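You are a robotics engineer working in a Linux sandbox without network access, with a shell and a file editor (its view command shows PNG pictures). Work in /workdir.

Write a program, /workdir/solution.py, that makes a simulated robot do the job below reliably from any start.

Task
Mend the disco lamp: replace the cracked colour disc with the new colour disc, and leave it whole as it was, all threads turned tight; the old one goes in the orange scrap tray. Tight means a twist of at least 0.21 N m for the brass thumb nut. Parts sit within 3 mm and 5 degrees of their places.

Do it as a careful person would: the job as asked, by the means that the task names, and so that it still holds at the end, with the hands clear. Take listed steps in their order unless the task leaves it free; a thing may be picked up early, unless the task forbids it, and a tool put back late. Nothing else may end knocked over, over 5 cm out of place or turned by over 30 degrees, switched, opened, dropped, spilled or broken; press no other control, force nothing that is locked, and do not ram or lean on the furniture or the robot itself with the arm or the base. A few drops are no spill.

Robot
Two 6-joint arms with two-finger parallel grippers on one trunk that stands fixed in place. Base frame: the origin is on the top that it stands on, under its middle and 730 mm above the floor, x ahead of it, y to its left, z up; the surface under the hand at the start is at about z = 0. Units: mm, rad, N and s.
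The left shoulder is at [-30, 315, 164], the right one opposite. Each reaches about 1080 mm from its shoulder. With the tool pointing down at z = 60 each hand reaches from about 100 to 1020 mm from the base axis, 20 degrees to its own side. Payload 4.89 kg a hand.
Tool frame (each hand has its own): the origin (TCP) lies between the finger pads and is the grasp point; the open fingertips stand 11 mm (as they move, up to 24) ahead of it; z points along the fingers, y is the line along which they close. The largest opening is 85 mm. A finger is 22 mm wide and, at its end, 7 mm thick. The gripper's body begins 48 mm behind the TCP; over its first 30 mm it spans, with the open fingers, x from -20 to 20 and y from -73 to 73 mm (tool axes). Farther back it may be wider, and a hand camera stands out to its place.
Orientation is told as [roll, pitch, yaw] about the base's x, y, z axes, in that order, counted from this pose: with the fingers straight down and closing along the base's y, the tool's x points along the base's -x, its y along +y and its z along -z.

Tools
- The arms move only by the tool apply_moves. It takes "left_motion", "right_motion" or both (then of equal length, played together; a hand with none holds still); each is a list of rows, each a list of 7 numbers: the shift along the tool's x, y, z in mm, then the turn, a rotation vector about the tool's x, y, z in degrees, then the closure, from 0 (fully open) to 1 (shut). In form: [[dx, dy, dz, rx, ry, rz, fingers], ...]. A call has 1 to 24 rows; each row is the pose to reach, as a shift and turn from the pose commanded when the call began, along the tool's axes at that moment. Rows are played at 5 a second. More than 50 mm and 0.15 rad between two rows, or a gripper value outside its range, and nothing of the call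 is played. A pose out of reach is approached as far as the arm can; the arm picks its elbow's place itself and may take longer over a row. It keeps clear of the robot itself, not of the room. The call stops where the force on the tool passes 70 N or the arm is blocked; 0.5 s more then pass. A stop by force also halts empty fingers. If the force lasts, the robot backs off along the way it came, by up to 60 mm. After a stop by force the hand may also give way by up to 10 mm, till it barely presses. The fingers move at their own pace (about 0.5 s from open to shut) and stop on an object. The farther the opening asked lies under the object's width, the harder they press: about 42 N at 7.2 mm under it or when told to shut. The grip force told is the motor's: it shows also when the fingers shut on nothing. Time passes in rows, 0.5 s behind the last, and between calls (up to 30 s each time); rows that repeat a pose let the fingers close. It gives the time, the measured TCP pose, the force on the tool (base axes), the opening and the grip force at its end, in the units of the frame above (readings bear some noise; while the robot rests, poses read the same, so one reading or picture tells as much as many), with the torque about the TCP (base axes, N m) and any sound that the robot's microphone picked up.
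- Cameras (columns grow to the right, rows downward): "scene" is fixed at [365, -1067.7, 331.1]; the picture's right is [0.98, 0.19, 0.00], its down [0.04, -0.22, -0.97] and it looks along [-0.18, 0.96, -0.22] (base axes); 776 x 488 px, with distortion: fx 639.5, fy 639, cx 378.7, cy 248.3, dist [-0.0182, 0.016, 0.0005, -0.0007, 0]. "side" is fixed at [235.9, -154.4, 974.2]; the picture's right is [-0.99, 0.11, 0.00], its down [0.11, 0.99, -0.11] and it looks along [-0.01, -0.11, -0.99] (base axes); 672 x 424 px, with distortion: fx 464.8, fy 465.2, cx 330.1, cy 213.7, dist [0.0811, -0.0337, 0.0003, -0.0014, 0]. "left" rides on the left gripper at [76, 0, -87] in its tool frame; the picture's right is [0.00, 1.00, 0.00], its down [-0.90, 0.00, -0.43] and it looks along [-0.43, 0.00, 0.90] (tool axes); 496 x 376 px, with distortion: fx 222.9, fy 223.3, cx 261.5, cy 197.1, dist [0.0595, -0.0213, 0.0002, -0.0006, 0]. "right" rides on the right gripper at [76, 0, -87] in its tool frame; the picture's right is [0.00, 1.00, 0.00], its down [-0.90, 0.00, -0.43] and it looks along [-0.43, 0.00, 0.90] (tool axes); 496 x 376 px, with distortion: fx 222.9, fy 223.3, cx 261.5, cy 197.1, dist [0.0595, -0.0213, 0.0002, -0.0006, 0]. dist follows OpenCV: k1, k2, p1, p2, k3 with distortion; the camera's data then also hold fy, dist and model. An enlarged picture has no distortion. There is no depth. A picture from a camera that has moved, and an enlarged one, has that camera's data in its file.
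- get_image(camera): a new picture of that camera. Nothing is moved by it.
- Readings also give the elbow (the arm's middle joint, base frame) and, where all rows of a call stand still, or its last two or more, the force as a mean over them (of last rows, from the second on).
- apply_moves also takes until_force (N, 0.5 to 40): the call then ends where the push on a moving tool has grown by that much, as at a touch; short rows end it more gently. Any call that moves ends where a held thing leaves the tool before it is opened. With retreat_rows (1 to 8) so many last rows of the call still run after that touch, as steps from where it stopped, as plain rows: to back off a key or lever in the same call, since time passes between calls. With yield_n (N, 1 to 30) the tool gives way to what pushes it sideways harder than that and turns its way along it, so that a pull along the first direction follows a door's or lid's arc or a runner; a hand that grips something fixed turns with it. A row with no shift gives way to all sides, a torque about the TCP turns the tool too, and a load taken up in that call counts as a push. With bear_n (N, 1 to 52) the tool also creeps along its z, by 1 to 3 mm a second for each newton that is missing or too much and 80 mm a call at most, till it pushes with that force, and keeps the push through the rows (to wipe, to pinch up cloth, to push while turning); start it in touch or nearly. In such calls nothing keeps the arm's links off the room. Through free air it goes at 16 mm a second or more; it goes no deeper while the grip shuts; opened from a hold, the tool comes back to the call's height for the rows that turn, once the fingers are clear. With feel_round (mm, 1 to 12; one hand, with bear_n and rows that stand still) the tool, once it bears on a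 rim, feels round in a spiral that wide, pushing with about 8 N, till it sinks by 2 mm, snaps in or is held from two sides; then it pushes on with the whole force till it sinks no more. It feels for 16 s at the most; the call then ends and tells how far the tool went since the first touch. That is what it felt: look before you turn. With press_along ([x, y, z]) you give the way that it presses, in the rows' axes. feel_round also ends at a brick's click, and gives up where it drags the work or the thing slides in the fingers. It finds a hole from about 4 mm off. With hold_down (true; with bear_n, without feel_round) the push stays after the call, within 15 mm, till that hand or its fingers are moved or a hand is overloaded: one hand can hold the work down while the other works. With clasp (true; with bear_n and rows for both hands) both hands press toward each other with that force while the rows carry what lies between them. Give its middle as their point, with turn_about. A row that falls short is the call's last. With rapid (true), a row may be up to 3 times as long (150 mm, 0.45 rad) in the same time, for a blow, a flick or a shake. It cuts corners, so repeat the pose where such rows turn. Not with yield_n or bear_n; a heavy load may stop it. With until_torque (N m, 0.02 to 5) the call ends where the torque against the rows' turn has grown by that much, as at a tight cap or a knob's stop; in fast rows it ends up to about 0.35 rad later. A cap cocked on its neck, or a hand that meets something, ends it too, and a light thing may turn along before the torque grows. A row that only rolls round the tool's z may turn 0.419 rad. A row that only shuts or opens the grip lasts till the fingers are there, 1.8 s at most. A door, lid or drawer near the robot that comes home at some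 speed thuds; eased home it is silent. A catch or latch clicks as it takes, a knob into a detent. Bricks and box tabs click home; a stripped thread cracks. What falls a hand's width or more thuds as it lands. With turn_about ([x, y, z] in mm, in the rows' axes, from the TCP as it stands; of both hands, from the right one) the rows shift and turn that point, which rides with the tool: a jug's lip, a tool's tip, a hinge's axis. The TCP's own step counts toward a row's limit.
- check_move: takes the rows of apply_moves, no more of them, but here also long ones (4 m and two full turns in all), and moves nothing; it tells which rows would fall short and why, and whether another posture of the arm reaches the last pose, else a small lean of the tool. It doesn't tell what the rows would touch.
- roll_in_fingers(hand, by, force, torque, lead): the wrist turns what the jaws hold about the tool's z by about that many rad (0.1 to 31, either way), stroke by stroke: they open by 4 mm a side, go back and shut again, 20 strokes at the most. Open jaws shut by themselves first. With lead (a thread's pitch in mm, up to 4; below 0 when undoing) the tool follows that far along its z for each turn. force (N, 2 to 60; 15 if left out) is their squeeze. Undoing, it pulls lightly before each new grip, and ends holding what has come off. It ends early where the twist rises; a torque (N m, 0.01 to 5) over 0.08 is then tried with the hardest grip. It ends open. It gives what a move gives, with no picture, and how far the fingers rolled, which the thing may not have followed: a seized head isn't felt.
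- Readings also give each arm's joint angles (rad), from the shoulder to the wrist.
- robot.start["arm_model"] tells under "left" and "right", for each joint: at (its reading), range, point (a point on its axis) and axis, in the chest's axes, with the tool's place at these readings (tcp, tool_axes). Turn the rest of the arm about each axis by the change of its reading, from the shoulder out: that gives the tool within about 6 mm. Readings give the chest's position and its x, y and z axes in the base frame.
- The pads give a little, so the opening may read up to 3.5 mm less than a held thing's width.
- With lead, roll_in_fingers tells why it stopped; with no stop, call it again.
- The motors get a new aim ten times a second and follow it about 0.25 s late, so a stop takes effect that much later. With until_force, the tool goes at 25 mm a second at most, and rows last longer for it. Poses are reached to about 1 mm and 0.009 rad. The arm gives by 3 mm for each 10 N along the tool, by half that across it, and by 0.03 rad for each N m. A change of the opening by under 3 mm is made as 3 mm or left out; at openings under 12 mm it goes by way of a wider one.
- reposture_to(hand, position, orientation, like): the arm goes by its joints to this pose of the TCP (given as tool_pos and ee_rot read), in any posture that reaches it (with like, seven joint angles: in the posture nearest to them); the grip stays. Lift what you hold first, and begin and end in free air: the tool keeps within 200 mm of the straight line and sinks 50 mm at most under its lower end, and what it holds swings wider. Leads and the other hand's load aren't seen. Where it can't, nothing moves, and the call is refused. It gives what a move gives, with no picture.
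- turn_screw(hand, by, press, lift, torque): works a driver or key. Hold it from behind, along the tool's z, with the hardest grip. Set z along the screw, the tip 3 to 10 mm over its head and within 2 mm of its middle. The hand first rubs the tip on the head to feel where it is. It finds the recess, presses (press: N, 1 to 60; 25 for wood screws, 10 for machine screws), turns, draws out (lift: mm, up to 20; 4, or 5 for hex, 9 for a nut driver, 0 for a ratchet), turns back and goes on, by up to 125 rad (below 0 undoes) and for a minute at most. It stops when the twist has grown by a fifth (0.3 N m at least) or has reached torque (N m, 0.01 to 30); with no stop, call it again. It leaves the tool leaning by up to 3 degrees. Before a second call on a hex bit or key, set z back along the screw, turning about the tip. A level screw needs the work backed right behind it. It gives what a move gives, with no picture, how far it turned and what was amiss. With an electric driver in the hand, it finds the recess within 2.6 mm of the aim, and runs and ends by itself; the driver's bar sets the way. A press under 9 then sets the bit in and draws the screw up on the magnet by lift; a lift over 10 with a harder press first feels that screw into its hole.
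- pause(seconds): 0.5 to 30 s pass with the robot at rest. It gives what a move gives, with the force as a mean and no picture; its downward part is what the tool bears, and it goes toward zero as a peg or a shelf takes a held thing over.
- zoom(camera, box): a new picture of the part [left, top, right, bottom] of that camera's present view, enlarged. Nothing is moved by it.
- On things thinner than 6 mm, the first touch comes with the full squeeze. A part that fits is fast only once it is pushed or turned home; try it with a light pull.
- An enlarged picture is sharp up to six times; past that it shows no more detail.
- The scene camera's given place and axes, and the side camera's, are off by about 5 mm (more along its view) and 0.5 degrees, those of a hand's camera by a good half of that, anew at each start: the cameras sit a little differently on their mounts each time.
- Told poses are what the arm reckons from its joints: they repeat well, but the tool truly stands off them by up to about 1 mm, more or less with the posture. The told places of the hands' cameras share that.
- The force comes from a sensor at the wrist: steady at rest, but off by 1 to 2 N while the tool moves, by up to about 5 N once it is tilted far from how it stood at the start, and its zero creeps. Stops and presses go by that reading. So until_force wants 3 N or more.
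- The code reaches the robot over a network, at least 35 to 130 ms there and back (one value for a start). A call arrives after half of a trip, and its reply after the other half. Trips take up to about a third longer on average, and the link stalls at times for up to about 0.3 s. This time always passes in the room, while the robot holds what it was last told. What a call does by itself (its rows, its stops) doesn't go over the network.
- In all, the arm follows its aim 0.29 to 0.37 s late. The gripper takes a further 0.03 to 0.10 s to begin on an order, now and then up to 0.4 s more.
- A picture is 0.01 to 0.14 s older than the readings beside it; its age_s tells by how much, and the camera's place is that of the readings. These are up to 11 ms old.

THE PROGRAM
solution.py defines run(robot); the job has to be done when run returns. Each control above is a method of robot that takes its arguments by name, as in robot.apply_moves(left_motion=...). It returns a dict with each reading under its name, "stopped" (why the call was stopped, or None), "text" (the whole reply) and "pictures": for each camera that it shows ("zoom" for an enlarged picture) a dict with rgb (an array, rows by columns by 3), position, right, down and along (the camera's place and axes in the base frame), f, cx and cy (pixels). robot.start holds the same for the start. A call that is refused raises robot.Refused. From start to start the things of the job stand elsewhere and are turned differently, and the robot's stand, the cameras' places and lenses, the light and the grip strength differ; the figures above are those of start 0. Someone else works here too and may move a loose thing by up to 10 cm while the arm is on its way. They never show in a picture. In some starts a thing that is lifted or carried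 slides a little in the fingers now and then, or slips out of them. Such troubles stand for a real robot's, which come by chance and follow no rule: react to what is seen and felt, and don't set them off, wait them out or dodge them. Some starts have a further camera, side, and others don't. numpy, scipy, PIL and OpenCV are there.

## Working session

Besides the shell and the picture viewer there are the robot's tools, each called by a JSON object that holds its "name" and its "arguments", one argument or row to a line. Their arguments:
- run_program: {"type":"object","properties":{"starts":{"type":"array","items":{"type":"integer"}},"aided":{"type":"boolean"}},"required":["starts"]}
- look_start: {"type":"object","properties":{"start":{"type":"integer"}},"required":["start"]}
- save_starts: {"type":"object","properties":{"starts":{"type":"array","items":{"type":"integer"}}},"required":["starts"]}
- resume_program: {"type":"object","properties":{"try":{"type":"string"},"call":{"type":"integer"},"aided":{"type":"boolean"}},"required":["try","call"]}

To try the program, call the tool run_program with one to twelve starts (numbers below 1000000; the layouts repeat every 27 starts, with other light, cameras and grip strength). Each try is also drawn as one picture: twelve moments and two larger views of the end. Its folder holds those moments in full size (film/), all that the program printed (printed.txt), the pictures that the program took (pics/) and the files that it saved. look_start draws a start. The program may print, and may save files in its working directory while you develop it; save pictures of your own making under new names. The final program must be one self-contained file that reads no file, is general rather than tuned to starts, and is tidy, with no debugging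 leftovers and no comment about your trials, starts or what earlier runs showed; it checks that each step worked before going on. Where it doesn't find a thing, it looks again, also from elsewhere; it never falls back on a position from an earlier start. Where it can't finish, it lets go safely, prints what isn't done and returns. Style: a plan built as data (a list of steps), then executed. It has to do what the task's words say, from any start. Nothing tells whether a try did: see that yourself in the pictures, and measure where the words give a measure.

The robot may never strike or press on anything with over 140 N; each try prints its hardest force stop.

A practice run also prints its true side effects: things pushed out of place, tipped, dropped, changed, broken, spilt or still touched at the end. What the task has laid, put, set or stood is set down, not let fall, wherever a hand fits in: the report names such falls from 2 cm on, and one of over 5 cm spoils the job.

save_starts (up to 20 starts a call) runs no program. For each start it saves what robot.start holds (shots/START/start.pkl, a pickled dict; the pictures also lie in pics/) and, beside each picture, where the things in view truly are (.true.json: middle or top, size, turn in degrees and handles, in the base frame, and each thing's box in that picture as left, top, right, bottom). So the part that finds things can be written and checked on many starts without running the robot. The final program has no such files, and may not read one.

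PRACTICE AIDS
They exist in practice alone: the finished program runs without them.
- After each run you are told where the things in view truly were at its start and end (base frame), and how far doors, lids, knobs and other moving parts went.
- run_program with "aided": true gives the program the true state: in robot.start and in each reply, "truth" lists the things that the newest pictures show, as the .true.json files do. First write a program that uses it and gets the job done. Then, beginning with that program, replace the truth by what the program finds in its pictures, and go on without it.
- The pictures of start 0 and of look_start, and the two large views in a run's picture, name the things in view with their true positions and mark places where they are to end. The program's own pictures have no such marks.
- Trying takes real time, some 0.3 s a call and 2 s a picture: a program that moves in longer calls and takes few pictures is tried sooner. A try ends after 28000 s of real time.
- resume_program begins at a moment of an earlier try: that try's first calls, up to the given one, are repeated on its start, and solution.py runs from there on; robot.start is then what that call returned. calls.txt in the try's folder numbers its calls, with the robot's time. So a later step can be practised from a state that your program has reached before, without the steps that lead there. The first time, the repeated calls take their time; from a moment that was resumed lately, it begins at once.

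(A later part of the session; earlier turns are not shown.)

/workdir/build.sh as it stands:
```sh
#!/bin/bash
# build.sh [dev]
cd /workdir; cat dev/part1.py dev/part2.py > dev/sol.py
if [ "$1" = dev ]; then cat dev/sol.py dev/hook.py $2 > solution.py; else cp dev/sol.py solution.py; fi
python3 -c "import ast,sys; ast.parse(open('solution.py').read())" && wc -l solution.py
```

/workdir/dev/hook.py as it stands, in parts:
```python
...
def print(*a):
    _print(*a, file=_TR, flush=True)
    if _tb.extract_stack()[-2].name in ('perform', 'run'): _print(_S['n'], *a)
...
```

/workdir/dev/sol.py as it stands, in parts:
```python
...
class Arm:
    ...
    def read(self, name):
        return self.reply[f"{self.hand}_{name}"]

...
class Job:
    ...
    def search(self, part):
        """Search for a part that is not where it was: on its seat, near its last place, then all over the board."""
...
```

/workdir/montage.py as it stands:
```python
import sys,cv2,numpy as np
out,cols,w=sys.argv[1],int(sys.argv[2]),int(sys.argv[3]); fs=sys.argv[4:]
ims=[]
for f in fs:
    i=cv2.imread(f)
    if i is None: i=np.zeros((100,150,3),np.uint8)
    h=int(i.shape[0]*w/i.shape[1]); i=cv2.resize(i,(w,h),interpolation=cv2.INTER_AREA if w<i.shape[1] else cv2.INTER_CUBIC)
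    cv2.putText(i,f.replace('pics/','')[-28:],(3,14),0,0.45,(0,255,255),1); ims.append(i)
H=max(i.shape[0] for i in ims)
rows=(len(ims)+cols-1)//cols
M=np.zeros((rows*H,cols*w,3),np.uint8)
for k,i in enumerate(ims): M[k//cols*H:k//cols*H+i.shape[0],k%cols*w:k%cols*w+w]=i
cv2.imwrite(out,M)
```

{"name": "run_program", "arguments": {
  "starts": [26,10,544,519,12,535,527,540,554,557,542,505],
  "aided": false
}}

```text
start 26: the program ran to its end; ended at 777 s after 445 calls; force stops 0; side effects: none; picture: runs/042_start26/film.png
truly, at the start (base frame, mm): new colour disc middle [151.0, -122.0, 18.0], turned 147.0 degrees; prism dome middle [262.0, -262.0, 85.0], turned -45.0 degrees; purple dome guard middle [262.0, -262.0, 100.0], turned -45.0 degrees; red spindle cap middle [262.0, -262.0, 89.0], turned -45.0 degrees; brass thumb nut middle [214.0, -214.0, 74.0], turned -45.0 degrees; brass thumb nut middle [310.0, -310.0, 74.0], turned -45.0 degrees; cracked colour disc middle [262.0, -262.0, 71.0], turned -45.0 degrees; disco scrap top [407.0, -414.0, 13.0], turned -45.0 degrees; disco lamp leaflet middle [487.0, 10.0, 133.0], turned -51.0 degrees; orange scrap tray middle [407.0, -414.0, 20.0], turned -45.0 degrees; disco lamp board middle [297.0, -226.0, 15.0], turned -45.0 degrees; disco lamp housing middle [262.0, -262.0, 50.0], turned -45.0 degrees
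truly, at the end (base frame, mm): new colour disc middle [263.0, -261.0, 71.0], turned 148.0 degrees; prism dome middle [263.0, -261.0, 85.0], turned -45.0 degrees; purple dome guard middle [263.0, -261.0, 100.0], turned -45.0 degrees; red spindle cap middle [262.0, -261.0, 89.0], turned -45.0 degrees; brass thumb nut middle [214.0, -213.0, 74.0], turned -130.0 degrees; brass thumb nut middle [310.0, -309.0, 74.0], turned -85.0 degrees; cracked colour disc middle [410.0, -417.0, 22.0], turned -45.0 degrees; disco scrap top [408.0, -413.0, 13.0], turned -45.0 degrees; disco lamp housing middle [262.0, -261.0, 50.0], turned -45.0 degrees; disco lamp board middle [298.0, -226.0, 15.0], turned -45.0 degrees; disco lamp leaflet middle [487.0, 10.0, 133.0], turned -51.0 degrees; orange scrap tray middle [408.0, -413.0, 20.0], turned -45.0 degrees
    22 candidates new disc [[[479.0, -142.0, 18.0], [383.0, -46.0, 18.0]], [[151.0, -123.0, 27.0], [407.0, -480.0, 31.0]]] true []
445 The lamp is mended.

start 10: the program ran to its end; ended at 810 s after 492 calls; force stops 0; side effects: none; picture: runs/042_start10/film.png
truly, at the start (base frame, mm): new colour disc middle [201.0, 241.0, 18.0], turned -24.0 degrees; prism dome middle [250.0, 80.0, 85.0], turned -90.0 degrees; purple dome guard middle [250.0, 80.0, 100.0], turned -90.0 degrees; red spindle cap middle [250.0, 80.0, 89.0], turned -90.0 degrees; brass thumb nut middle [250.0, 148.0, 74.0], turned -90.0 degrees; brass thumb nut middle [250.0, 12.0, 74.0], turned -90.0 degrees; cracked colour disc middle [250.0, 80.0, 71.0], turned -90.0 degrees; disco scrap top [245.0, -130.0, 13.0], turned -90.0 degrees; disco lamp leaflet middle [601.0, 111.0, 133.0], turned -84.0 degrees; disco lamp board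 middle [300.0, 80.0, 15.0], turned -90.0 degrees; disco lamp housing middle [250.0, 80.0, 50.0], turned -90.0 degrees; orange scrap tray middle [245.0, -130.0, 20.0], turned -90.0 degrees
truly, at the end (base frame, mm): new colour disc middle [251.0, 82.0, 71.0], turned -24.0 degrees; prism dome middle [252.0, 81.0, 85.0], turned -88.0 degrees; purple dome guard middle [251.0, 82.0, 100.0], turned -90.0 degrees; red spindle cap middle [251.0, 81.0, 89.0], turned -90.0 degrees; brass thumb nut middle [251.0, 149.0, 74.0], turned -156.0 degrees; brass thumb nut middle [251.0, 13.0, 74.0], turned -156.0 degrees; cracked colour disc middle [246.0, -133.0, 22.0], turned -90.0 degrees; disco scrap top [246.0, -130.0, 13.0], turned -90.0 degrees; disco lamp housing middle [251.0, 81.0, 50.0], turned -90.0 degrees; disco lamp board middle [302.0, 80.0, 15.0], turned -90.0 degrees; disco lamp leaflet middle [601.0, 111.0, 133.0], turned -84.0 degrees; orange scrap tray middle [246.0, -130.0, 20.0], turned -90.0 degrees
    22 candidates new disc [[[489.0, 148.0, 18.0], [487.0, 10.0, 18.0]], [[201.0, 242.0, 27.0], [241.0, 276.0, 27.0]]] true []
276 fit dome: the fingers missed the dome
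    288 candidates dome [[[321.0, -47.0, 16.0], [305.0, -13.0, 61.0]], [[338.0, -49.0, 16.0], [269.0, -106.0, 20.0]]] true []
492 The lamp is mended.

start 544: the program ran to its end; ended at 817 s after 464 calls; force stops 0; side effects: none; picture: runs/042_start544/film.png
truly, at the start (base frame, mm): new colour disc middle [289.0, 271.0, 18.0], turned -71.0 degrees; prism dome middle [250.0, 80.0, 85.0], turned -90.0 degrees; purple dome guard middle [250.0, 80.0, 100.0], turned -90.0 degrees; red spindle cap middle [250.0, 80.0, 89.0], turned -90.0 degrees; brass thumb nut middle [250.0, 148.0, 74.0], turned -90.0 degrees; brass thumb nut middle [250.0, 12.0, 74.0], turned -90.0 degrees; cracked colour disc middle [250.0, 80.0, 71.0], turned -90.0 degrees; disco scrap top [245.0, -130.0, 13.0], turned -90.0 degrees; disco lamp leaflet middle [593.0, 186.0, 133.0], turned -81.0 degrees; disco lamp board middle [300.0, 80.0, 15.0], turned -90.0 degrees
truly, at the end (base frame, mm): new colour disc middle [249.0, 80.0, 71.0], turned -70.0 degrees; prism dome middle [250.0, 80.0, 85.0], turned -89.0 degrees; purple dome guard middle [249.0, 80.0, 100.0], turned -90.0 degrees; red spindle cap middle [249.0, 80.0, 89.0], turned -90.0 degrees; brass thumb nut middle [249.0, 148.0, 74.0], turned -148.0 degrees; brass thumb nut middle [249.0, 12.0, 74.0], turned -158.0 degrees; cracked colour disc middle [245.0, -134.0, 22.0], turned -90.0 degrees; disco scrap top [245.0, -130.0, 13.0], turned -90.0 degrees; disco lamp housing middle [249.0, 80.0, 50.0], turned -90.0 degrees; disco lamp board middle [300.0, 80.0, 15.0], turned -90.0 degrees; disco lamp leaflet middle [593.0, 186.0, 133.0], turned -81.0 degrees; orange scrap tray middle [245.0,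 -130.0, 20.0], turned -90.0 degrees
    22 candidates new disc [[[485.0, 160.0, 18.0], [487.0, 20.0, 18.0]], [[288.0, 271.0, 27.0], [239.0, 275.0, 27.0]]] true []
464 The lamp is mended.

start 519: the program ran to its end; ended at 791 s after 445 calls; force stops 0; side effects: none; picture: runs/042_start519/film.png
truly, at the start (base frame, mm): new colour disc middle [130.0, -157.0, 18.0], turned -64.0 degrees; prism dome middle [262.0, -262.0, 85.0], turned -45.0 degrees; purple dome guard middle [262.0, -262.0, 100.0], turned -45.0 degrees; red spindle cap middle [262.0, -262.0, 89.0], turned -45.0 degrees; brass thumb nut middle [214.0, -214.0, 74.0], turned -45.0 degrees; brass thumb nut middle [310.0, -310.0, 74.0], turned -45.0 degrees; cracked colour disc middle [262.0, -262.0, 71.0], turned -45.0 degrees; disco scrap top [407.0, -414.0, 13.0], turned -45.0 degrees; disco lamp leaflet middle [438.0, -13.0, 133.0], turned -42.0 degrees; orange scrap tray middle [407.0, -414.0, 20.0], turned -45.0 degrees; disco lamp board middle [297.0, -226.0, 15.0], turned -45.0 degrees; disco lamp housing middle [262.0, -262.0, 50.0], turned -45.0 degrees
truly, at the end (base frame, mm): new colour disc middle [263.0, -261.0, 71.0], turned -64.0 degrees; prism dome middle [263.0, -260.0, 85.0], turned -44.0 degrees; purple dome guard middle [262.0, -261.0, 100.0], turned -45.0 degrees; red spindle cap middle [263.0, -261.0, 89.0], turned -45.0 degrees; brass thumb nut middle [214.0, -213.0, 74.0], turned -129.0 degrees; brass thumb nut middle [311.0, -309.0, 74.0], turned -95.0 degrees; cracked colour disc middle [410.0, -418.0, 22.0], turned -45.0 degrees; disco scrap top [408.0, -413.0, 13.0], turned -45.0 degrees; disco lamp housing middle [263.0, -261.0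, 50.0], turned -45.0 degrees; disco lamp board middle [298.0, -226.0, 15.0], turned -45.0 degrees; disco lamp leaflet middle [438.0, -13.0, 133.0], turned -42.0 degrees; orange scrap tray middle [408.0, -413.0, 20.0], turned -45.0 degrees
    22 candidates new disc [[[382.0, -44.0, 18.0], [470.0, -132.0, 18.0]], [[131.0, -157.0, 27.0], [407.0, -483.0, 31.0]]] true []
445 The lamp is mended.

start 12: the program ran to its end; ended at 769 s after 441 calls; force stops 0; side effects: none; picture: runs/042_start12/film.png
truly, at the start (base frame, mm): new colour disc middle [166.0, -81.0, 18.0], turned -153.0 degrees; prism dome middle [262.0, -262.0, 85.0], turned -45.0 degrees; purple dome guard middle [262.0, -262.0, 100.0], turned -45.0 degrees; red spindle cap middle [262.0, -262.0, 89.0], turned -45.0 degrees; brass thumb nut middle [214.0, -214.0, 74.0], turned -45.0 degrees; brass thumb nut middle [310.0, -310.0, 74.0], turned -45.0 degrees; cracked colour disc middle [262.0, -262.0, 71.0], turned -45.0 degrees; disco scrap top [407.0, -414.0, 13.0], turned -45.0 degrees; disco lamp leaflet middle [440.0, 8.0, 133.0], turned -45.0 degrees; disco lamp housing middle [262.0, -262.0, 50.0], turned -45.0 degrees; orange scrap tray middle [407.0, -414.0, 20.0], turned -45.0 degrees; disco lamp board middle [297.0, -226.0, 15.0], turned -45.0 degrees
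truly, at the end (base frame, mm): new colour disc middle [264.0, -261.0, 71.0], turned -155.0 degrees; prism dome middle [264.0, -261.0, 85.0], turned -45.0 degrees; purple dome guard middle [264.0, -261.0, 100.0], turned -45.0 degrees; red spindle cap middle [264.0, -262.0, 89.0], turned -44.0 degrees; brass thumb nut middle [216.0, -213.0, 74.0], turned -80.0 degrees; brass thumb nut middle [312.0, -310.0, 74.0], turned -96.0 degrees; cracked colour disc middle [410.0, -414.0, 22.0], turned -45.0 degrees; disco scrap top [409.0, -413.0, 13.0], turned -45.0 degrees; disco lamp housing middle [264.0, -262.0, 50.0], turned -45.0 degrees; disco lamp board middle [299.0, -226.0, 15.0], turned -45.0 degrees; disco lamp leaflet middle [440.0, 8.0, 133.0], turned -45.0 degrees; orange scrap tray middle [409.0, -413.0, 20.0], turned -45.0 degrees
    22 candidates new disc [[[392.0, -50.0, 18.0], [488.0, -146.0, 18.0]], [[170.0, -81.0, 27.0], [409.0, -480.0, 31.0]]] true []
441 The lamp is mended.

start 535: the program ran to its end; ended at 805 s after 460 calls; force stops 0; side effects: none; picture: runs/042_start535/film.png
truly, at the start (base frame, mm): new colour disc middle [283.0, 257.0, 18.0], turned 150.0 degrees; prism dome middle [250.0, 80.0, 85.0], turned -90.0 degrees; purple dome guard middle [250.0, 80.0, 100.0], turned -90.0 degrees; red spindle cap middle [250.0, 80.0, 89.0], turned -90.0 degrees; brass thumb nut middle [250.0, 148.0, 74.0], turned -90.0 degrees; brass thumb nut middle [250.0, 12.0, 74.0], turned -90.0 degrees; cracked colour disc middle [250.0, 80.0, 71.0], turned -90.0 degrees; disco scrap top [245.0, -130.0, 13.0], turned -90.0 degrees; disco lamp leaflet middle [553.0, 257.0, 133.0], turned -87.0 degrees; disco lamp board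 middle [300.0, 80.0, 15.0], turned -90.0 degrees; disco lamp housing middle [250.0, 80.0, 50.0], turned -90.0 degrees; orange scrap tray middle [245.0, -130.0, 20.0], turned -90.0 degrees
truly, at the end (base frame, mm): new colour disc middle [250.0, 81.0, 71.0], turned 152.0 degrees; prism dome middle [250.0, 82.0, 85.0], turned -89.0 degrees; purple dome guard middle [250.0, 81.0, 100.0], turned -89.0 degrees; red spindle cap middle [250.0, 82.0, 89.0], turned -84.0 degrees; brass thumb nut middle [249.0, 150.0, 74.0], turned -155.0 degrees; brass thumb nut middle [250.0, 14.0, 74.0], turned -127.0 degrees; cracked colour disc middle [245.0, -134.0, 22.0], turned -90.0 degrees; disco scrap top [245.0, -129.0, 13.0], turned -90.0 degrees; disco lamp housing middle [250.0, 82.0, 50.0], turned -90.0 degrees; disco lamp board middle [301.0, 81.0, 15.0], turned -90.0 degrees; disco lamp leaflet middle [553.0, 257.0, 133.0], turned -87.0 degrees; orange scrap tray middle [245.0, -129.0, 20.0], turned -90.0 degrees
    22 candidates new disc [[[486.0, 2.0, 18.0], [488.0, 140.0, 18.0]], [[283.0, 257.0, 27.0], [239.0, 275.0, 27.0]]] true []
460 The lamp is mended.

start 527: the program ran to its end; ended at 836 s after 487 calls; force stops 0; side effects: none; picture: runs/042_start527/film.png
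truly, at the start (base frame, mm): new colour disc middle [215.0, -78.0, 18.0], turned 46.0 degrees; prism dome middle [262.0, -262.0, 85.0], turned -45.0 degrees; purple dome guard middle [262.0, -262.0, 100.0], turned -45.0 degrees; red spindle cap middle [262.0, -262.0, 89.0], turned -45.0 degrees; brass thumb nut middle [214.0, -214.0, 74.0], turned -45.0 degrees; brass thumb nut middle [310.0, -310.0, 74.0], turned -45.0 degrees; cracked colour disc middle [262.0, -262.0, 71.0], turned -45.0 degrees; disco scrap top [407.0, -414.0, 13.0], turned -45.0 degrees; disco lamp leaflet middle [430.0, 11.0, 133.0], turned -39.0 degrees; orange scrap tray middle [407.0, -414.0, 20.0], turned -45.0 degrees; disco lamp housing middle [262.0, -262.0, 50.0], turned -45.0 degrees; disco lamp board middle [297.0, -226.0, 15.0], turned -45.0 degrees
truly, at the end (base frame, mm): new colour disc middle [261.0, -262.0, 71.0], turned 46.0 degrees; prism dome middle [261.0, -262.0, 85.0], turned -45.0 degrees; purple dome guard middle [260.0, -263.0, 100.0], turned -45.0 degrees; red spindle cap middle [260.0, -262.0, 89.0], turned -74.0 degrees; brass thumb nut middle [212.0, -214.0, 74.0], turned -126.0 degrees; brass thumb nut middle [308.0, -310.0, 74.0], turned -85.0 degrees; cracked colour disc middle [409.0, -415.0, 22.0], turned -47.0 degrees; disco scrap top [406.0, -413.0, 13.0], turned -45.0 degrees; disco lamp housing middle [260.0, -262.0, 50.0], turned -45.0 degrees; disco lamp board middle [297.0, -226.0, 15.0], turned -45.0 degrees; disco lamp leaflet middle [430.0, 11.0, 133.0], turned -39.0 degrees; orange scrap tray middle [406.0, -413.0, 20.0], turned -45.0 degrees
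    22 candidates new disc [[[385.0, -49.0, 18.0], [479.0, -143.0, 18.0]], [[212.0, -80.0, 27.0], [408.0, -481.0, 31.0]]] true []
359 fit right nut: the fingers missed the right nut
    371 candidates right nut [[[482.0, -366.0, 27.0], [486.0, -312.0, 27.0]], [[480.0, -363.0, 27.0], [465.0, -413.0, 31.0]]] true []
487 The lamp is mended.

start 540: the program ran to its end; ended at 800 s after 445 calls; force stops 0; side effects: none; picture: runs/042_start540/film.png
truly, at the start (base frame, mm): new colour disc middle [115.0, -168.0, 18.0], turned 166.0 degrees; prism dome middle [262.0, -262.0, 85.0], turned -45.0 degrees; purple dome guard middle [262.0, -262.0, 100.0], turned -45.0 degrees; red spindle cap middle [262.0, -262.0, 89.0], turned -45.0 degrees; brass thumb nut middle [214.0, -214.0, 74.0], turned -45.0 degrees; brass thumb nut middle [310.0, -310.0, 74.0], turned -45.0 degrees; cracked colour disc middle [262.0, -262.0, 71.0], turned -45.0 degrees; disco scrap top [407.0, -414.0, 13.0], turned -45.0 degrees; disco lamp leaflet middle [461.0, -15.0, 133.0], turned -42.0 degrees; orange scrap tray middle [407.0, -414.0, 20.0], turned -45.0 degrees; disco lamp board middle [297.0, -226.0, 15.0], turned -45.0 degrees; disco lamp housing middle [262.0, -262.0, 50.0], turned -45.0 degrees
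truly, at the end (base frame, mm): new colour disc middle [260.0, -260.0, 71.0], turned 164.0 degrees; prism dome middle [261.0, -261.0, 85.0], turned -40.0 degrees; purple dome guard middle [260.0, -261.0, 100.0], turned -46.0 degrees; red spindle cap middle [260.0, -260.0, 89.0], turned -45.0 degrees; brass thumb nut middle [213.0, -212.0, 74.0], turned -125.0 degrees; brass thumb nut middle [308.0, -309.0, 74.0], turned -91.0 degrees; cracked colour disc middle [406.0, -421.0, 22.0], turned -45.0 degrees; disco scrap top [407.0, -413.0, 13.0], turned -45.0 degrees; disco lamp housing middle [260.0, -260.0, 50.0], turned -45.0 degrees; disco lamp board middle [297.0, -225.0, 15.0], turned -45.0 degrees; disco lamp leaflet middle [461.0, -15.0, 133.0], turned -42.0 degrees; orange scrap tray middle [407.0, -413.0, 20.0], turned -45.0 degrees
    22 candidates new disc [[[479.0, -144.0, 18.0], [381.0, -44.0, 18.0]], [[115.0, -166.0, 27.0], [405.0, -482.0, 31.0]]] true []
445 The lamp is mended.

start 554: the program ran to its end; ended at 823 s after 478 calls; force stops 0; side effects: none; picture: runs/042_start554/film.png
truly, at the start (base frame, mm): new colour disc middle [215.0, -78.0, 18.0], turned 46.0 degrees; prism dome middle [262.0, -262.0, 85.0], turned -45.0 degrees; purple dome guard middle [262.0, -262.0, 100.0], turned -45.0 degrees; red spindle cap middle [262.0, -262.0, 89.0], turned -45.0 degrees; brass thumb nut middle [214.0, -214.0, 74.0], turned -45.0 degrees; brass thumb nut middle [310.0, -310.0, 74.0], turned -45.0 degrees; cracked colour disc middle [262.0, -262.0, 71.0], turned -45.0 degrees; disco scrap top [407.0, -414.0, 13.0], turned -45.0 degrees; disco lamp leaflet middle [430.0, 11.0, 133.0], turned -39.0 degrees; orange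 scrap tray middle [407.0, -414.0, 20.0], turned -45.0 degrees; disco lamp housing middle [262.0, -262.0, 50.0], turned -45.0 degrees; disco lamp board middle [297.0, -226.0, 15.0], turned -45.0 degrees
truly, at the end (base frame, mm): new colour disc middle [261.0, -263.0, 71.0], turned 46.0 degrees; prism dome middle [262.0, -263.0, 85.0], turned -44.0 degrees; purple dome guard middle [261.0, -264.0, 100.0], turned -44.0 degrees; red spindle cap middle [261.0, -263.0, 89.0], turned -58.0 degrees; brass thumb nut middle [212.0, -215.0, 74.0], turned -125.0 degrees; brass thumb nut middle [309.0, -310.0, 74.0], turned -87.0 degrees; cracked colour disc middle [409.0, -418.0, 22.0], turned -45.0 degrees; disco scrap top [407.0, -414.0, 13.0], turned -45.0 degrees; disco lamp housing middle [261.0, -263.0, 50.0], turned -44.0 degrees; disco lamp board middle [297.0, -226.0, 15.0], turned -45.0 degrees; disco lamp leaflet middle [430.0, 11.0, 133.0], turned -39.0 degrees; orange scrap tray middle [407.0, -414.0, 20.0], turned -45.0 degrees
    22 candidates new disc [[[384.0, -49.0, 18.0], [480.0, -145.0, 18.0]], [[212.0, -80.0, 27.0], [114.0, -133.0, 27.0]]] true []
229 fit cap: the fingers missed the cap
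    241 candidates cap [[[452.0, -338.0, 25.0], [526.0, -350.0, 25.0]], [[457.0, -339.0, 25.0], [409.0, -350.0, 29.0]]] true []
478 The lamp is mended.

start 557: the program ran to its end; ended at 808 s after 465 calls; force stops 0; side effects: none; picture: runs/042_start557/film.png
truly, at the start (base frame, mm): new colour disc middle [288.0, 268.0, 18.0], turned -23.0 degrees; prism dome middle [250.0, 80.0, 85.0], turned -90.0 degrees; purple dome guard middle [250.0, 80.0, 100.0], turned -90.0 degrees; brass thumb nut middle [250.0, 148.0, 74.0], turned -90.0 degrees; brass thumb nut middle [250.0, 12.0, 74.0], turned -90.0 degrees; cracked colour disc middle [250.0, 80.0, 71.0], turned -90.0 degrees; disco scrap top [245.0, -130.0, 13.0], turned -90.0 degrees; disco lamp leaflet middle [595.0, 166.0, 133.0], turned -81.0 degrees; disco lamp board middle [300.0, 80.0, 15.0], turned -90.0 degrees
truly, at the end (base frame, mm): new colour disc middle [249.0, 78.0, 71.0], turned -23.0 degrees; prism dome middle [249.0, 78.0, 85.0], turned -90.0 degrees; purple dome guard middle [249.0, 78.0, 100.0], turned -90.0 degrees; brass thumb nut middle [249.0, 146.0, 74.0], turned -167.0 degrees; brass thumb nut middle [250.0, 10.0, 74.0], turned -128.0 degrees; cracked colour disc middle [244.0, -137.0, 22.0], turned -90.0 degrees; disco scrap top [246.0, -131.0, 13.0], turned -90.0 degrees; disco lamp housing middle [250.0, 78.0, 50.0], turned -90.0 degrees; disco lamp board middle [301.0, 79.0, 15.0], turned -90.0 degrees; disco lamp leaflet middle [595.0, 166.0, 133.0], turned -81.0 degrees; orange scrap tray middle [246.0, -131.0, 20.0], turned -90.0 degrees
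    22 candidates new disc [[[488.0, 151.0, 18.0], [486.0, 9.0, 18.0]], [[286.0, 265.0, 27.0], [239.0, 273.0, 27.0]]] true []
356 fit right nut: the fingers missed the right nut
    368 candidates right nut [[[389.0, -52.0, 27.0], [373.0, -118.0, 27.0]], [[389.0, -50.0, 27.0], [287.0, -173.0, 31.0]]] true []
465 The lamp is mended.

start 542: the program ran to its end; ended at 796 s after 453 calls; force stops 0; side effects: none; picture: runs/042_start542/film.png
truly, at the start (base frame, mm): new colour disc middle [156.0, -139.0, 18.0], turned 170.0 degrees; prism dome middle [262.0, -262.0, 85.0], turned -45.0 degrees; purple dome guard middle [262.0, -262.0, 100.0], turned -45.0 degrees; red spindle cap middle [262.0, -262.0, 89.0], turned -45.0 degrees; brass thumb nut middle [214.0, -214.0, 74.0], turned -45.0 degrees; brass thumb nut middle [310.0, -310.0, 74.0], turned -45.0 degrees; cracked colour disc middle [262.0, -262.0, 71.0], turned -45.0 degrees; disco scrap top [407.0, -414.0, 13.0], turned -45.0 degrees; disco lamp leaflet middle [453.0, 1.0, 133.0], turned -44.0 degrees; orange scrap tray middle [407.0, -414.0, 20.0], turned -45.0 degrees; disco lamp board middle [297.0, -226.0, 15.0], turned -45.0 degrees; disco lamp housing middle [262.0, -262.0, 50.0], turned -45.0 degrees
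truly, at the end (base frame, mm): new colour disc middle [261.0, -262.0, 71.0], turned 169.0 degrees; prism dome middle [261.0, -262.0, 85.0], turned -45.0 degrees; purple dome guard middle [262.0, -262.0, 100.0], turned -45.0 degrees; red spindle cap middle [261.0, -262.0, 89.0], turned -42.0 degrees; brass thumb nut middle [213.0, -214.0, 74.0], turned -129.0 degrees; brass thumb nut middle [309.0, -310.0, 74.0], turned -90.0 degrees; cracked colour disc middle [409.0, -415.0, 22.0], turned -55.0 degrees; disco scrap top [407.0, -413.0, 13.0], turned -45.0 degrees; disco lamp housing middle [261.0, -262.0, 50.0], turned -45.0 degrees; disco lamp board middle [297.0, -226.0, 15.0], turned -45.0 degrees; disco lamp leaflet middle [453.0, 1.0, 133.0], turned -44.0 degrees; orange scrap tray middle [407.0, -413.0, 20.0], turned -45.0 degrees
    22 candidates new disc [[[384.0, -48.0, 18.0], [478.0, -142.0, 18.0]], [[155.0, -142.0, 27.0], [407.0, -481.0, 31.0]]] true []
453 The lamp is mended.

start 505: the program ran to its end; ended at 833 s after 464 calls; force stops 0; side effects: none; picture: runs/042_start505/film.png
truly, at the start (base frame, mm): new colour disc middle [182.0, -74.0, 18.0], turned 121.0 degrees; prism dome middle [262.0, -262.0, 85.0], turned -45.0 degrees; purple dome guard middle [262.0, -262.0, 100.0], turned -45.0 degrees; red spindle cap middle [262.0, -262.0, 89.0], turned -45.0 degrees; brass thumb nut middle [214.0, -214.0, 74.0], turned -45.0 degrees; brass thumb nut middle [310.0, -310.0, 74.0], turned -45.0 degrees; cracked colour disc middle [262.0, -262.0, 71.0], turned -45.0 degrees; disco scrap top [407.0, -414.0, 13.0], turned -45.0 degrees; disco lamp leaflet middle [470.0, -3.0, 133.0], turned -37.0 degrees; disco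 lamp board middle [297.0, -226.0, 15.0], turned -45.0 degrees; disco lamp housing middle [262.0, -262.0, 50.0], turned -45.0 degrees; orange scrap tray middle [407.0, -414.0, 20.0], turned -45.0 degrees
truly, at the end (base frame, mm): new colour disc middle [263.0, -262.0, 71.0], turned 119.0 degrees; prism dome middle [263.0, -262.0, 85.0], turned -46.0 degrees; purple dome guard middle [263.0, -263.0, 100.0], turned -46.0 degrees; red spindle cap middle [263.0, -262.0, 89.0], turned -46.0 degrees; brass thumb nut middle [215.0, -213.0, 74.0], turned -112.0 degrees; brass thumb nut middle [311.0, -310.0, 74.0], turned -95.0 degrees; cracked colour disc middle [409.0, -417.0, 22.0], turned -45.0 degrees; disco scrap top [408.0, -413.0, 13.0], turned -45.0 degrees; disco lamp housing middle [263.0, -262.0, 50.0], turned -45.0 degrees; disco lamp board middle [298.0, -226.0, 15.0], turned -45.0 degrees; disco lamp leaflet middle [470.0, -3.0, 133.0], turned -37.0 degrees; orange scrap tray middle [408.0, -413.0, 20.0], turned -45.0 degrees
    22 candidates new disc [[[478.0, -141.0, 18.0], [380.0, -43.0, 18.0]], [[181.0, -76.0, 27.0], [409.0, -483.0, 31.0]]] true []
269 fit guard: the fingers met something on the way to the guard
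464 The lamp is mended.
```

```bash
cd /workdir && ./build.sh
```

```text
1247 solution.py
```

```bash
cd /workdir && python3 - <<'E'
import glob,re,collections,numpy as np
for d in sorted(glob.glob('runs/042_*')):
    L=open(d+'/trace.txt').read().split('\n'); B=collections.defaultdict(list); Q=collections.defaultdict(dict); T=[]; F=0
    lam=[]
    for i,l in enumerate(L):
        m=re.match(r'\s+(\d+) block (\w+) .* c([-\d.]+)',l)
        if m:
            (lam if m[2]=='lamp' else B[m[2]]).append(float(m[3]))
        m=re.match(r'\s+(\d+) rings([\d.]+)x\d+ .* q([\d.]+)',l)
        if m: Q[m[2]][m[1]]=max(Q[m[2]].get(m[1],0),float(m[3]))
        if 'turn_tight' in l and 'turn_tight' not in L[i+1]: T.append(re.search(r' T ([-\d.]+)',l)[1])
        m=re.search(r'F \[(.*?)\]',l)
        if m: F=max(F,np.linalg.norm(np.array(m[1].split(),float)))
    lam=np.array(lam).reshape(-1,2)
    print(d[9:],'lamp',lam[:,0].min(),'gap',(lam[:,0]-lam[:,1]).max().round(2),{k:min(v) for k,v in B.items()},{k:sorted(v.values())[:2] for k,v in Q.items()},'T',T,'F',round(F))
E
grep -n -B8 -A22 "met something" runs/042_start505/trace.txt | cut -c1-210; ls runs/042_start557/pics | tail -8
```

```text
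start10 lamp 0.65 gap 0.0 {'purple': 0.59, 'orange': 0.71, 'wood': 0.78} {'3.33': [0.87, 0.89], '3.4': [0.76, 0.8], '4': [0.88, 0.93], '36': [0.33, 0.71], '6': [0.81, 0.88], '2': [0.78, 0.83]} T ['0.44', '0.42'] F 22
start12 lamp 0.6 gap 0.0 {'purple': 0.49, 'orange': 0.51, 'wood': 0.81} {'3.33': [0.83, 0.87], '3.4': [0.75, 0.79], '4': [0.92, 0.92], '36': [0.78, 0.79], '6': [0.86, 0.88], '2': [0.74, 0.76]} T ['0.49', '0.45'] F 27
start26 lamp 0.65 gap 0.0 {'purple': 0.61, 'orange': 0.62, 'wood': 0.82} {'3.33': [0.87, 0.88], '3.4': [0.73, 0.74], '4': [0.88, 0.88], '36': [0.79, 0.81], '6': [0.83, 0.85], '2': [0.79, 0.79]} T ['0.4', '0.43'] F 25
start505 lamp 0.62 gap 0.0 {'purple': 0.53, 'orange': 0.61, 'wood': 0.82} {'3.33': [0.85, 0.88], '3.4': [0.73, 0.75], '4': [0.9, 0.92], '36': [0.76, 0.77], '6': [0.82, 0.84], '2': [0.86, 0.89]} T ['0.39', '0.36'] F 24
start519 lamp 0.5 gap 0.0 {'purple': 0.6, 'orange': 0.61, 'wood': 0.83} {'3.33': [0.83, 0.86], '3.4': [0.73, 0.76], '4': [0.76, 0.88], '36': [0.75, 0.78], '6': [0.85, 0.86], '2': [0.86, 0.9]} T ['0.5', '0.37'] F 25
start527 lamp 0.59 gap 0.0 {'purple': 0.64, 'orange': 0.6, 'wood': 0.78} {'3.33': [0.01, 0.56], '3.4': [0.73, 0.74], '4': [0.78, 0.88], '36': [0.76, 0.77], '6': [0.84, 0.84], '2': [0.79, 0.81]} T ['0.47', '0.14', '0.4'] F 23
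start535 lamp 0.64 gap 0.0 {'purple': 0.56, 'orange': 0.71, 'wood': 0.81} {'3.33': [0.88, 0.9], '3.4': [0.77, 0.81], '4': [0.9, 0.9], '36': [0.76, 0.78], '6': [0.83, 0.88], '2': [0.76, 0.79]} T ['0.47', '0.2', '0.36'] F 23
start540 lamp 0.65 gap 0.0 {'purple': 0.52, 'orange': 0.51, 'wood': 0.68} {'3.33': [0.83, 0.86], '3.4': [0.7, 0.73], '4': [0.86, 0.89], '36': [0.77, 0.81], '6': [0.85, 0.87], '2': [0.79, 0.79]} T ['0.38', '0.4'] F 24
start542 lamp 0.55 gap 0.0 {'purple': 0.44, 'orange': 0.67, 'wood': 0.81} {'3.33': [0.84, 0.85], '3.4': [0.66, 0.71], '4': [0.76, 0.9], '36': [0.75, 0.77], '6': [0.85, 0.89], '2': [0.79, 0.81]} T ['0.53', '0.35', '0.44'] F 25
start544 lamp 0.64 gap 0.0 {'purple': 0.56, 'orange': 0.67, 'wood': 0.81} {'3.33': [0.89, 0.89], '3.4': [0.68, 0.77], '4': [0.83, 0.83], '36': [0.74, 0.78], '6': [0.85, 0.85], '2': [0.81, 0.85]} T ['0.4', '0.24', '0.45'] F 23
start554 lamp 0.61 gap 0.0 {'purple': 0.62, 'orange': 0.61, 'wood': 0.8} {'3.33': [0.84, 0.85], '3.4': [0.76, 0.76], '4': [0.78, 0.88], '36': [0.78, 0.78], '6': [0.31, 0.84], '2': [0.76, 0.78]} T ['0.46', '0.45'] F 25
start557 lamp 0.71 gap 0.0 {'purple': 0.55, 'orange': 0.58, 'wood': 0.71} {'3.33': [0.17, 0.85], '3.4': [0.74, 0.75], '4': [0.89, 0.92], '36': [0.8, 0.81], '6': [0.81, 0.88], '2': [0.83, 0.85]} T ['0.36', '0.37'] F 24
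281-261 482s survey/travel [ 311.8 -211.7  339.8] [ 0.  0. 45.] F [ 0.  -0.1 -0.4] T -0.03 w 82.5
282-     262 block lamp [ 262.38 -264.23   54.  ] -44.9 c0.66
283-     262 block lamp [ 262.38 -264.23   54.  ] -44.9 c0.66
284-     262 block orange [ 409.38 -415.23   22.  ] 50.0 c0.61
285-265 486s find/approach/travel [ 331.  -165.9  154.7] [ 0.  0. 45.] F [ 0.3 -0.8  0.7] T -0.02 w 32.0
286-     266 block purple [ 332.59 -166.89   13.  ] -44.9 c0.80
287-268 487s fit/take/reach_for [ 332.7 -166.7  154.7] [-0.  0. 45.] F [ 0.  -0.1  0.1] T -0.02 w 32.0
288-269 490s fit/take/reach_for [ 333.1 -167.6  110.3] [-0.  0. 45.] F [-0.9  0.3  1.9] T -0.04 w 32.0 stopped in row 11 (right hand): the force on the tool changed by as mu
289:fit guard: the fingers met something on the way to the guard
290-270 491s let_go [ 333.1 -167.6  110.3] [-0.  0. 45.] F [-0.1 -0.3  0.1] T -0.03 w 42.0
291-271 493s let_go [ 333.  -167.6  169.9] [-0. -0. 45.] F [ 0.   0.1 -0.3] T -0.04 w 42.0
292-272 494s let_go [ 333.1 -167.6  170. ] [-0.  0. 21.] F [ 0.2 -0.4  0.1] T -0.01 w 42.0
293-273 496s survey/travel [ 311.6 -212.2  339.4] [-0. -0. 45.] F [0.3 0.  0. ] T -0.01 w 42.0
294-     274 block lamp [ 262.38 -264.23   54.  ] -44.9 c0.66
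295-     274 block lamp [ 262.38 -264.23   54.  ] -44.9 c0.66
296-     274 block orange [ 409.38 -415.23   22.  ] 50.0 c0.61
297-277 500s find/approach/travel [ 331.8 -167.7  155.2] [ 0.  0. 45.] F [ 0.3 -0.1  0.2] T 0.0 w 32.0
298-     278 block purple [ 344.59 -169.89   13.  ] -44.9 c0.53
299-281 502s find/approach/travel [ 344.4 -170.3  155.1] [ 0.  0. 45.] F [ 0.3  0.  -0.1] T -0.03 w 32.0
300-     282 block purple [ 356.59 -181.89   13.  ] -44.9 c0.79
301-285 505s find/approach/travel [ 356.7 -181.9  155.2] [ 0. -0. 45.] F [ 0.  -0.2  0.4] T -0.02 w 32.0
302-     286 block purple [ 356.59 -182.89   13.  ] -44.9 c0.79
303-288 506s fit/take/reach_for [ 356.9 -182.7  155.2] [ 0.  0. 45.] F [ 0.  -0.4  0.2] T -0.02 w 32.0
304-289 509s fit/take/reach_for [ 356.7 -182.8   94.8] [ 0.  0. 45.] F [ 0.  -0.2  0.8] T -0.02 w 32.0
305-290 510s fit/take/close_on [ 356.8 -182.9   94.8] [ 0. -0. 45.] F [ 0.2 -0.3  1. ] T -0.02 w 14.0
306-291 514s fit/take/lift [ 356.2 -182.8  154.9] [ 0.  0. 45.] F [ 0.2 -0.3 -1.7] T -0.04 w 14.0
307-292 516s fit/measure_lamp/travel [ 326.4 -198.4  206.7] [ 0.  0. 45.] F [ 0.1  0.  -0.9] T -0.01 w 14.0
308-     293 rings2x1 [ 310.73 -310.37   77.  ] d [ 0.14 -0.19  0.  ] ax [0. 0.] q1.00 
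309-     294 rings2x1 [ 214.3  -214.34   77.  ] d [ 0.13 -0.06  0.  ] ax [0. 0.] q1.00 
310-295 518s fit/bring/travel [ 262.9 -262.2  206.7] [ 0.  0. 45.] F [-0.3 -0.4 -1.3] T 0.01 w 14.0
311-     296 rings4x1 [ 215.09 -214.59  124.9 ] d [ 0.41 -0.21  0.  ] ax [-0.   0.2] q0.90 
509_left.json
509_left.png
512_zoom.json
512_zoom.png
513_zoom.json
513_zoom.png
515_left.json
515_left.png
```

```bash
cd /workdir && python3 - <<'E'
import glob,re,collections,numpy as np
S=collections.defaultdict(list)
for d in sorted(glob.glob('runs/035_*')+glob.glob('runs/042_*')):
    try: L=open(d+'/trace.txt').read().split('\n')
    except: continue
    step=None; Q={}
    for l in L:
        if l.startswith('=='): step=l[3:].split(' call')[0]
        m=re.match(r'\s+(\d+) rings3.4x\d+ .* q([\d.]+)',l)
        if m: Q.setdefault(step,{}); Q[step][m[1]]=max(Q[step].get(m[1],0),float(m[2]))
    print(d[5:],{k:list(v.values()) for k,v in Q.items()})
E
python3 montage.py /tmp/m557.png 3 500 runs/042_start557/pics/515_left.png runs/042_start557/film/$(ls runs/042_start557/film | tail -1) $(python3 - <<'E'
import re,pickle
L=open('/workdir/runs/042_start557/trace.txt').read().split('\n')
i=[k for k,l in enumerate(L) if l.startswith('== fit dome')][0]
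import sys; print([l for l in L[i-6:i] if 'rings6' in l],file=sys.stderr)
E
)
```

```text
042_start10 {'find new disc': [0.98, 0.98], 'scrap cracked disc': [0.8, 0.76, 0.91], 'fit new disc': [0.98, 0.85, 0.85], 'check_scrap cracked disc': [0.87]}
042_start12 {'find new disc': [0.97, 0.96], 'scrap cracked disc': [0.87, 0.79, 0.93], 'fit new disc': [0.97, 0.75, 0.83], 'check_scrap cracked disc': [0.92]}
042_start26 {'find new disc': [0.96, 0.96], 'scrap cracked disc': [0.84, 0.73, 0.92], 'fit new disc': [0.98, 0.74, 0.85], 'check_scrap cracked disc': [0.9]}
042_start505 {'find new disc': [0.96, 0.96], 'scrap cracked disc': [0.84, 0.75, 0.91], 'fit new disc': [0.96, 0.73, 0.87], 'check_scrap cracked disc': [0.89]}
042_start519 {'find new disc': [0.97, 0.97], 'scrap cracked disc': [0.81, 0.76, 0.92], 'fit new disc': [0.95, 0.73, 0.85], 'check_scrap cracked disc': [0.91]}
042_start527 {'find new disc': [0.84, 0.88], 'scrap cracked disc': [0.81, 0.74, 0.77], 'fit new disc': [0.88, 0.73, 0.88], 'check_scrap cracked disc': [0.79]}
042_start535 {'find new disc': [0.95, 0.95], 'scrap cracked disc': [0.82, 0.81, 0.9], 'fit new disc': [0.96, 0.77, 0.87], 'check_scrap cracked disc': [0.92]}
042_start540 {'find new disc': [0.95, 0.95], 'scrap cracked disc': [0.81, 0.73, 0.9], 'fit new disc': [0.96, 0.7, 0.83], 'check_scrap cracked disc': [0.91]}
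042_start542 {'find new disc': [0.92, 0.94], 'scrap cracked disc': [0.75, 0.71, 0.9], 'fit new disc': [0.95, 0.66, 0.78], 'check_scrap cracked disc': [0.88]}
042_start544 {'find new disc': [0.97, 0.96], 'scrap cracked disc': [0.8, 0.77, 0.9], 'fit new disc': [0.96, 0.68, 0.89], 'check_scrap cracked disc': [0.92]}
042_start554 {'find new disc': [0.98, 0.98], 'scrap cracked disc': [0.81, 0.8, 0.92], 'fit new disc': [0.98, 0.76, 0.76, 0.87], 'check_scrap cracked disc': [0.92]}
042_start557 {'find new disc': [0.96, 0.99], 'scrap cracked disc': [0.74, 0.75, 0.89], 'fit new disc': [0.98, 0.76, 0.85], 'check_scrap cracked disc': [0.92]}['     239 rings6x1 [250.49  78.54  96.8 ] d [ 0.89 -0.32  0.  ] ax [0. 0.] q0.92 ']
```

View /workdir/runs/042_start557/film.png

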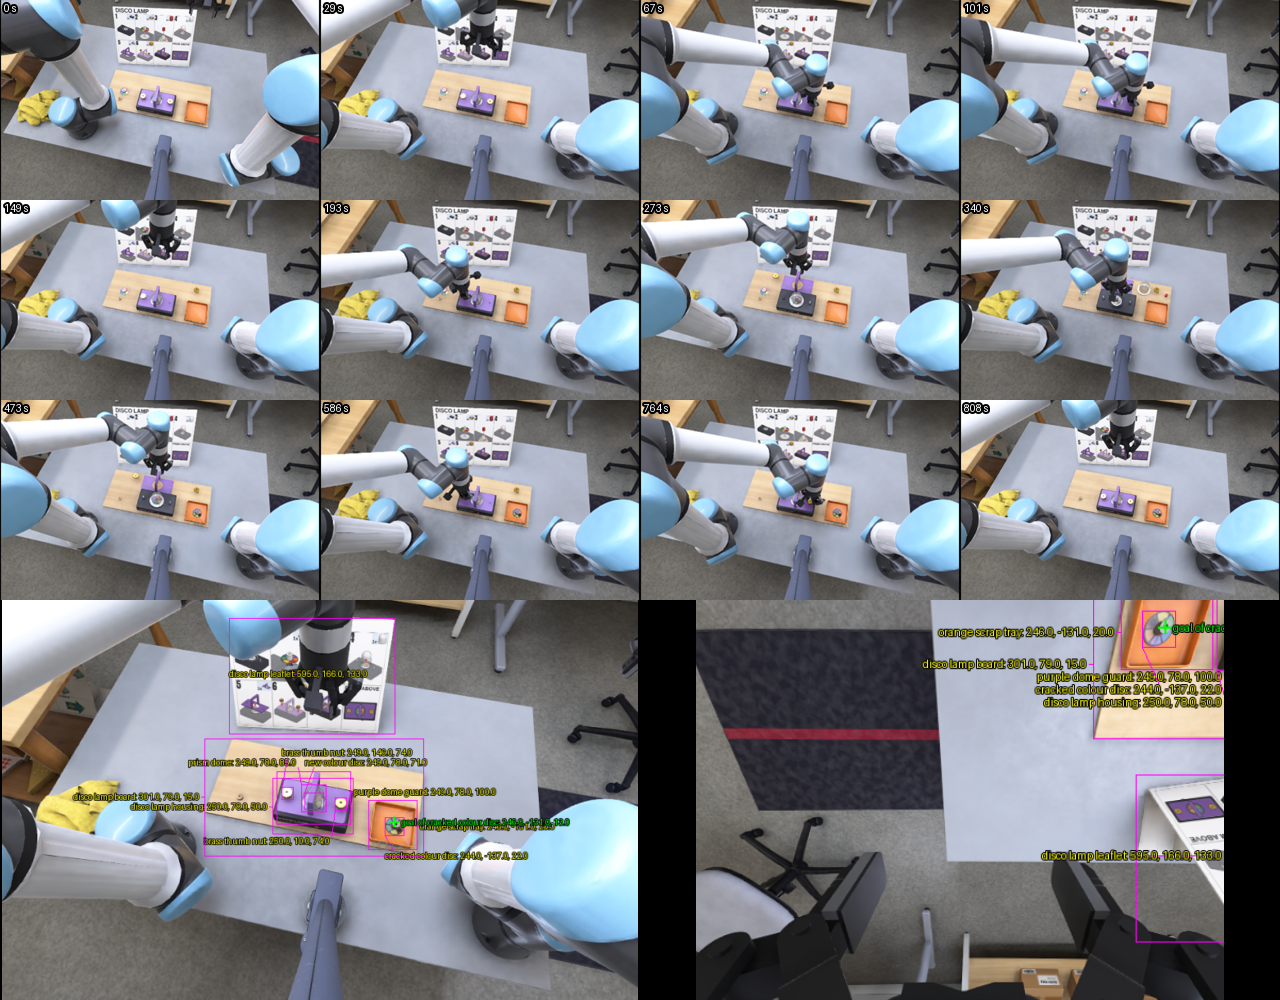

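```bash
cd /workdir && ./build.sh && cp solution.py dev/solution_043.py && grep -c "_Proxy\|truth\|open(" solution.py; awk 'length>120' solution.py; md5sum solution.py
```

```text
1247 solution.py
0
22b5ef8ac02f5b52bb535f86d50bf657  solution.py
```

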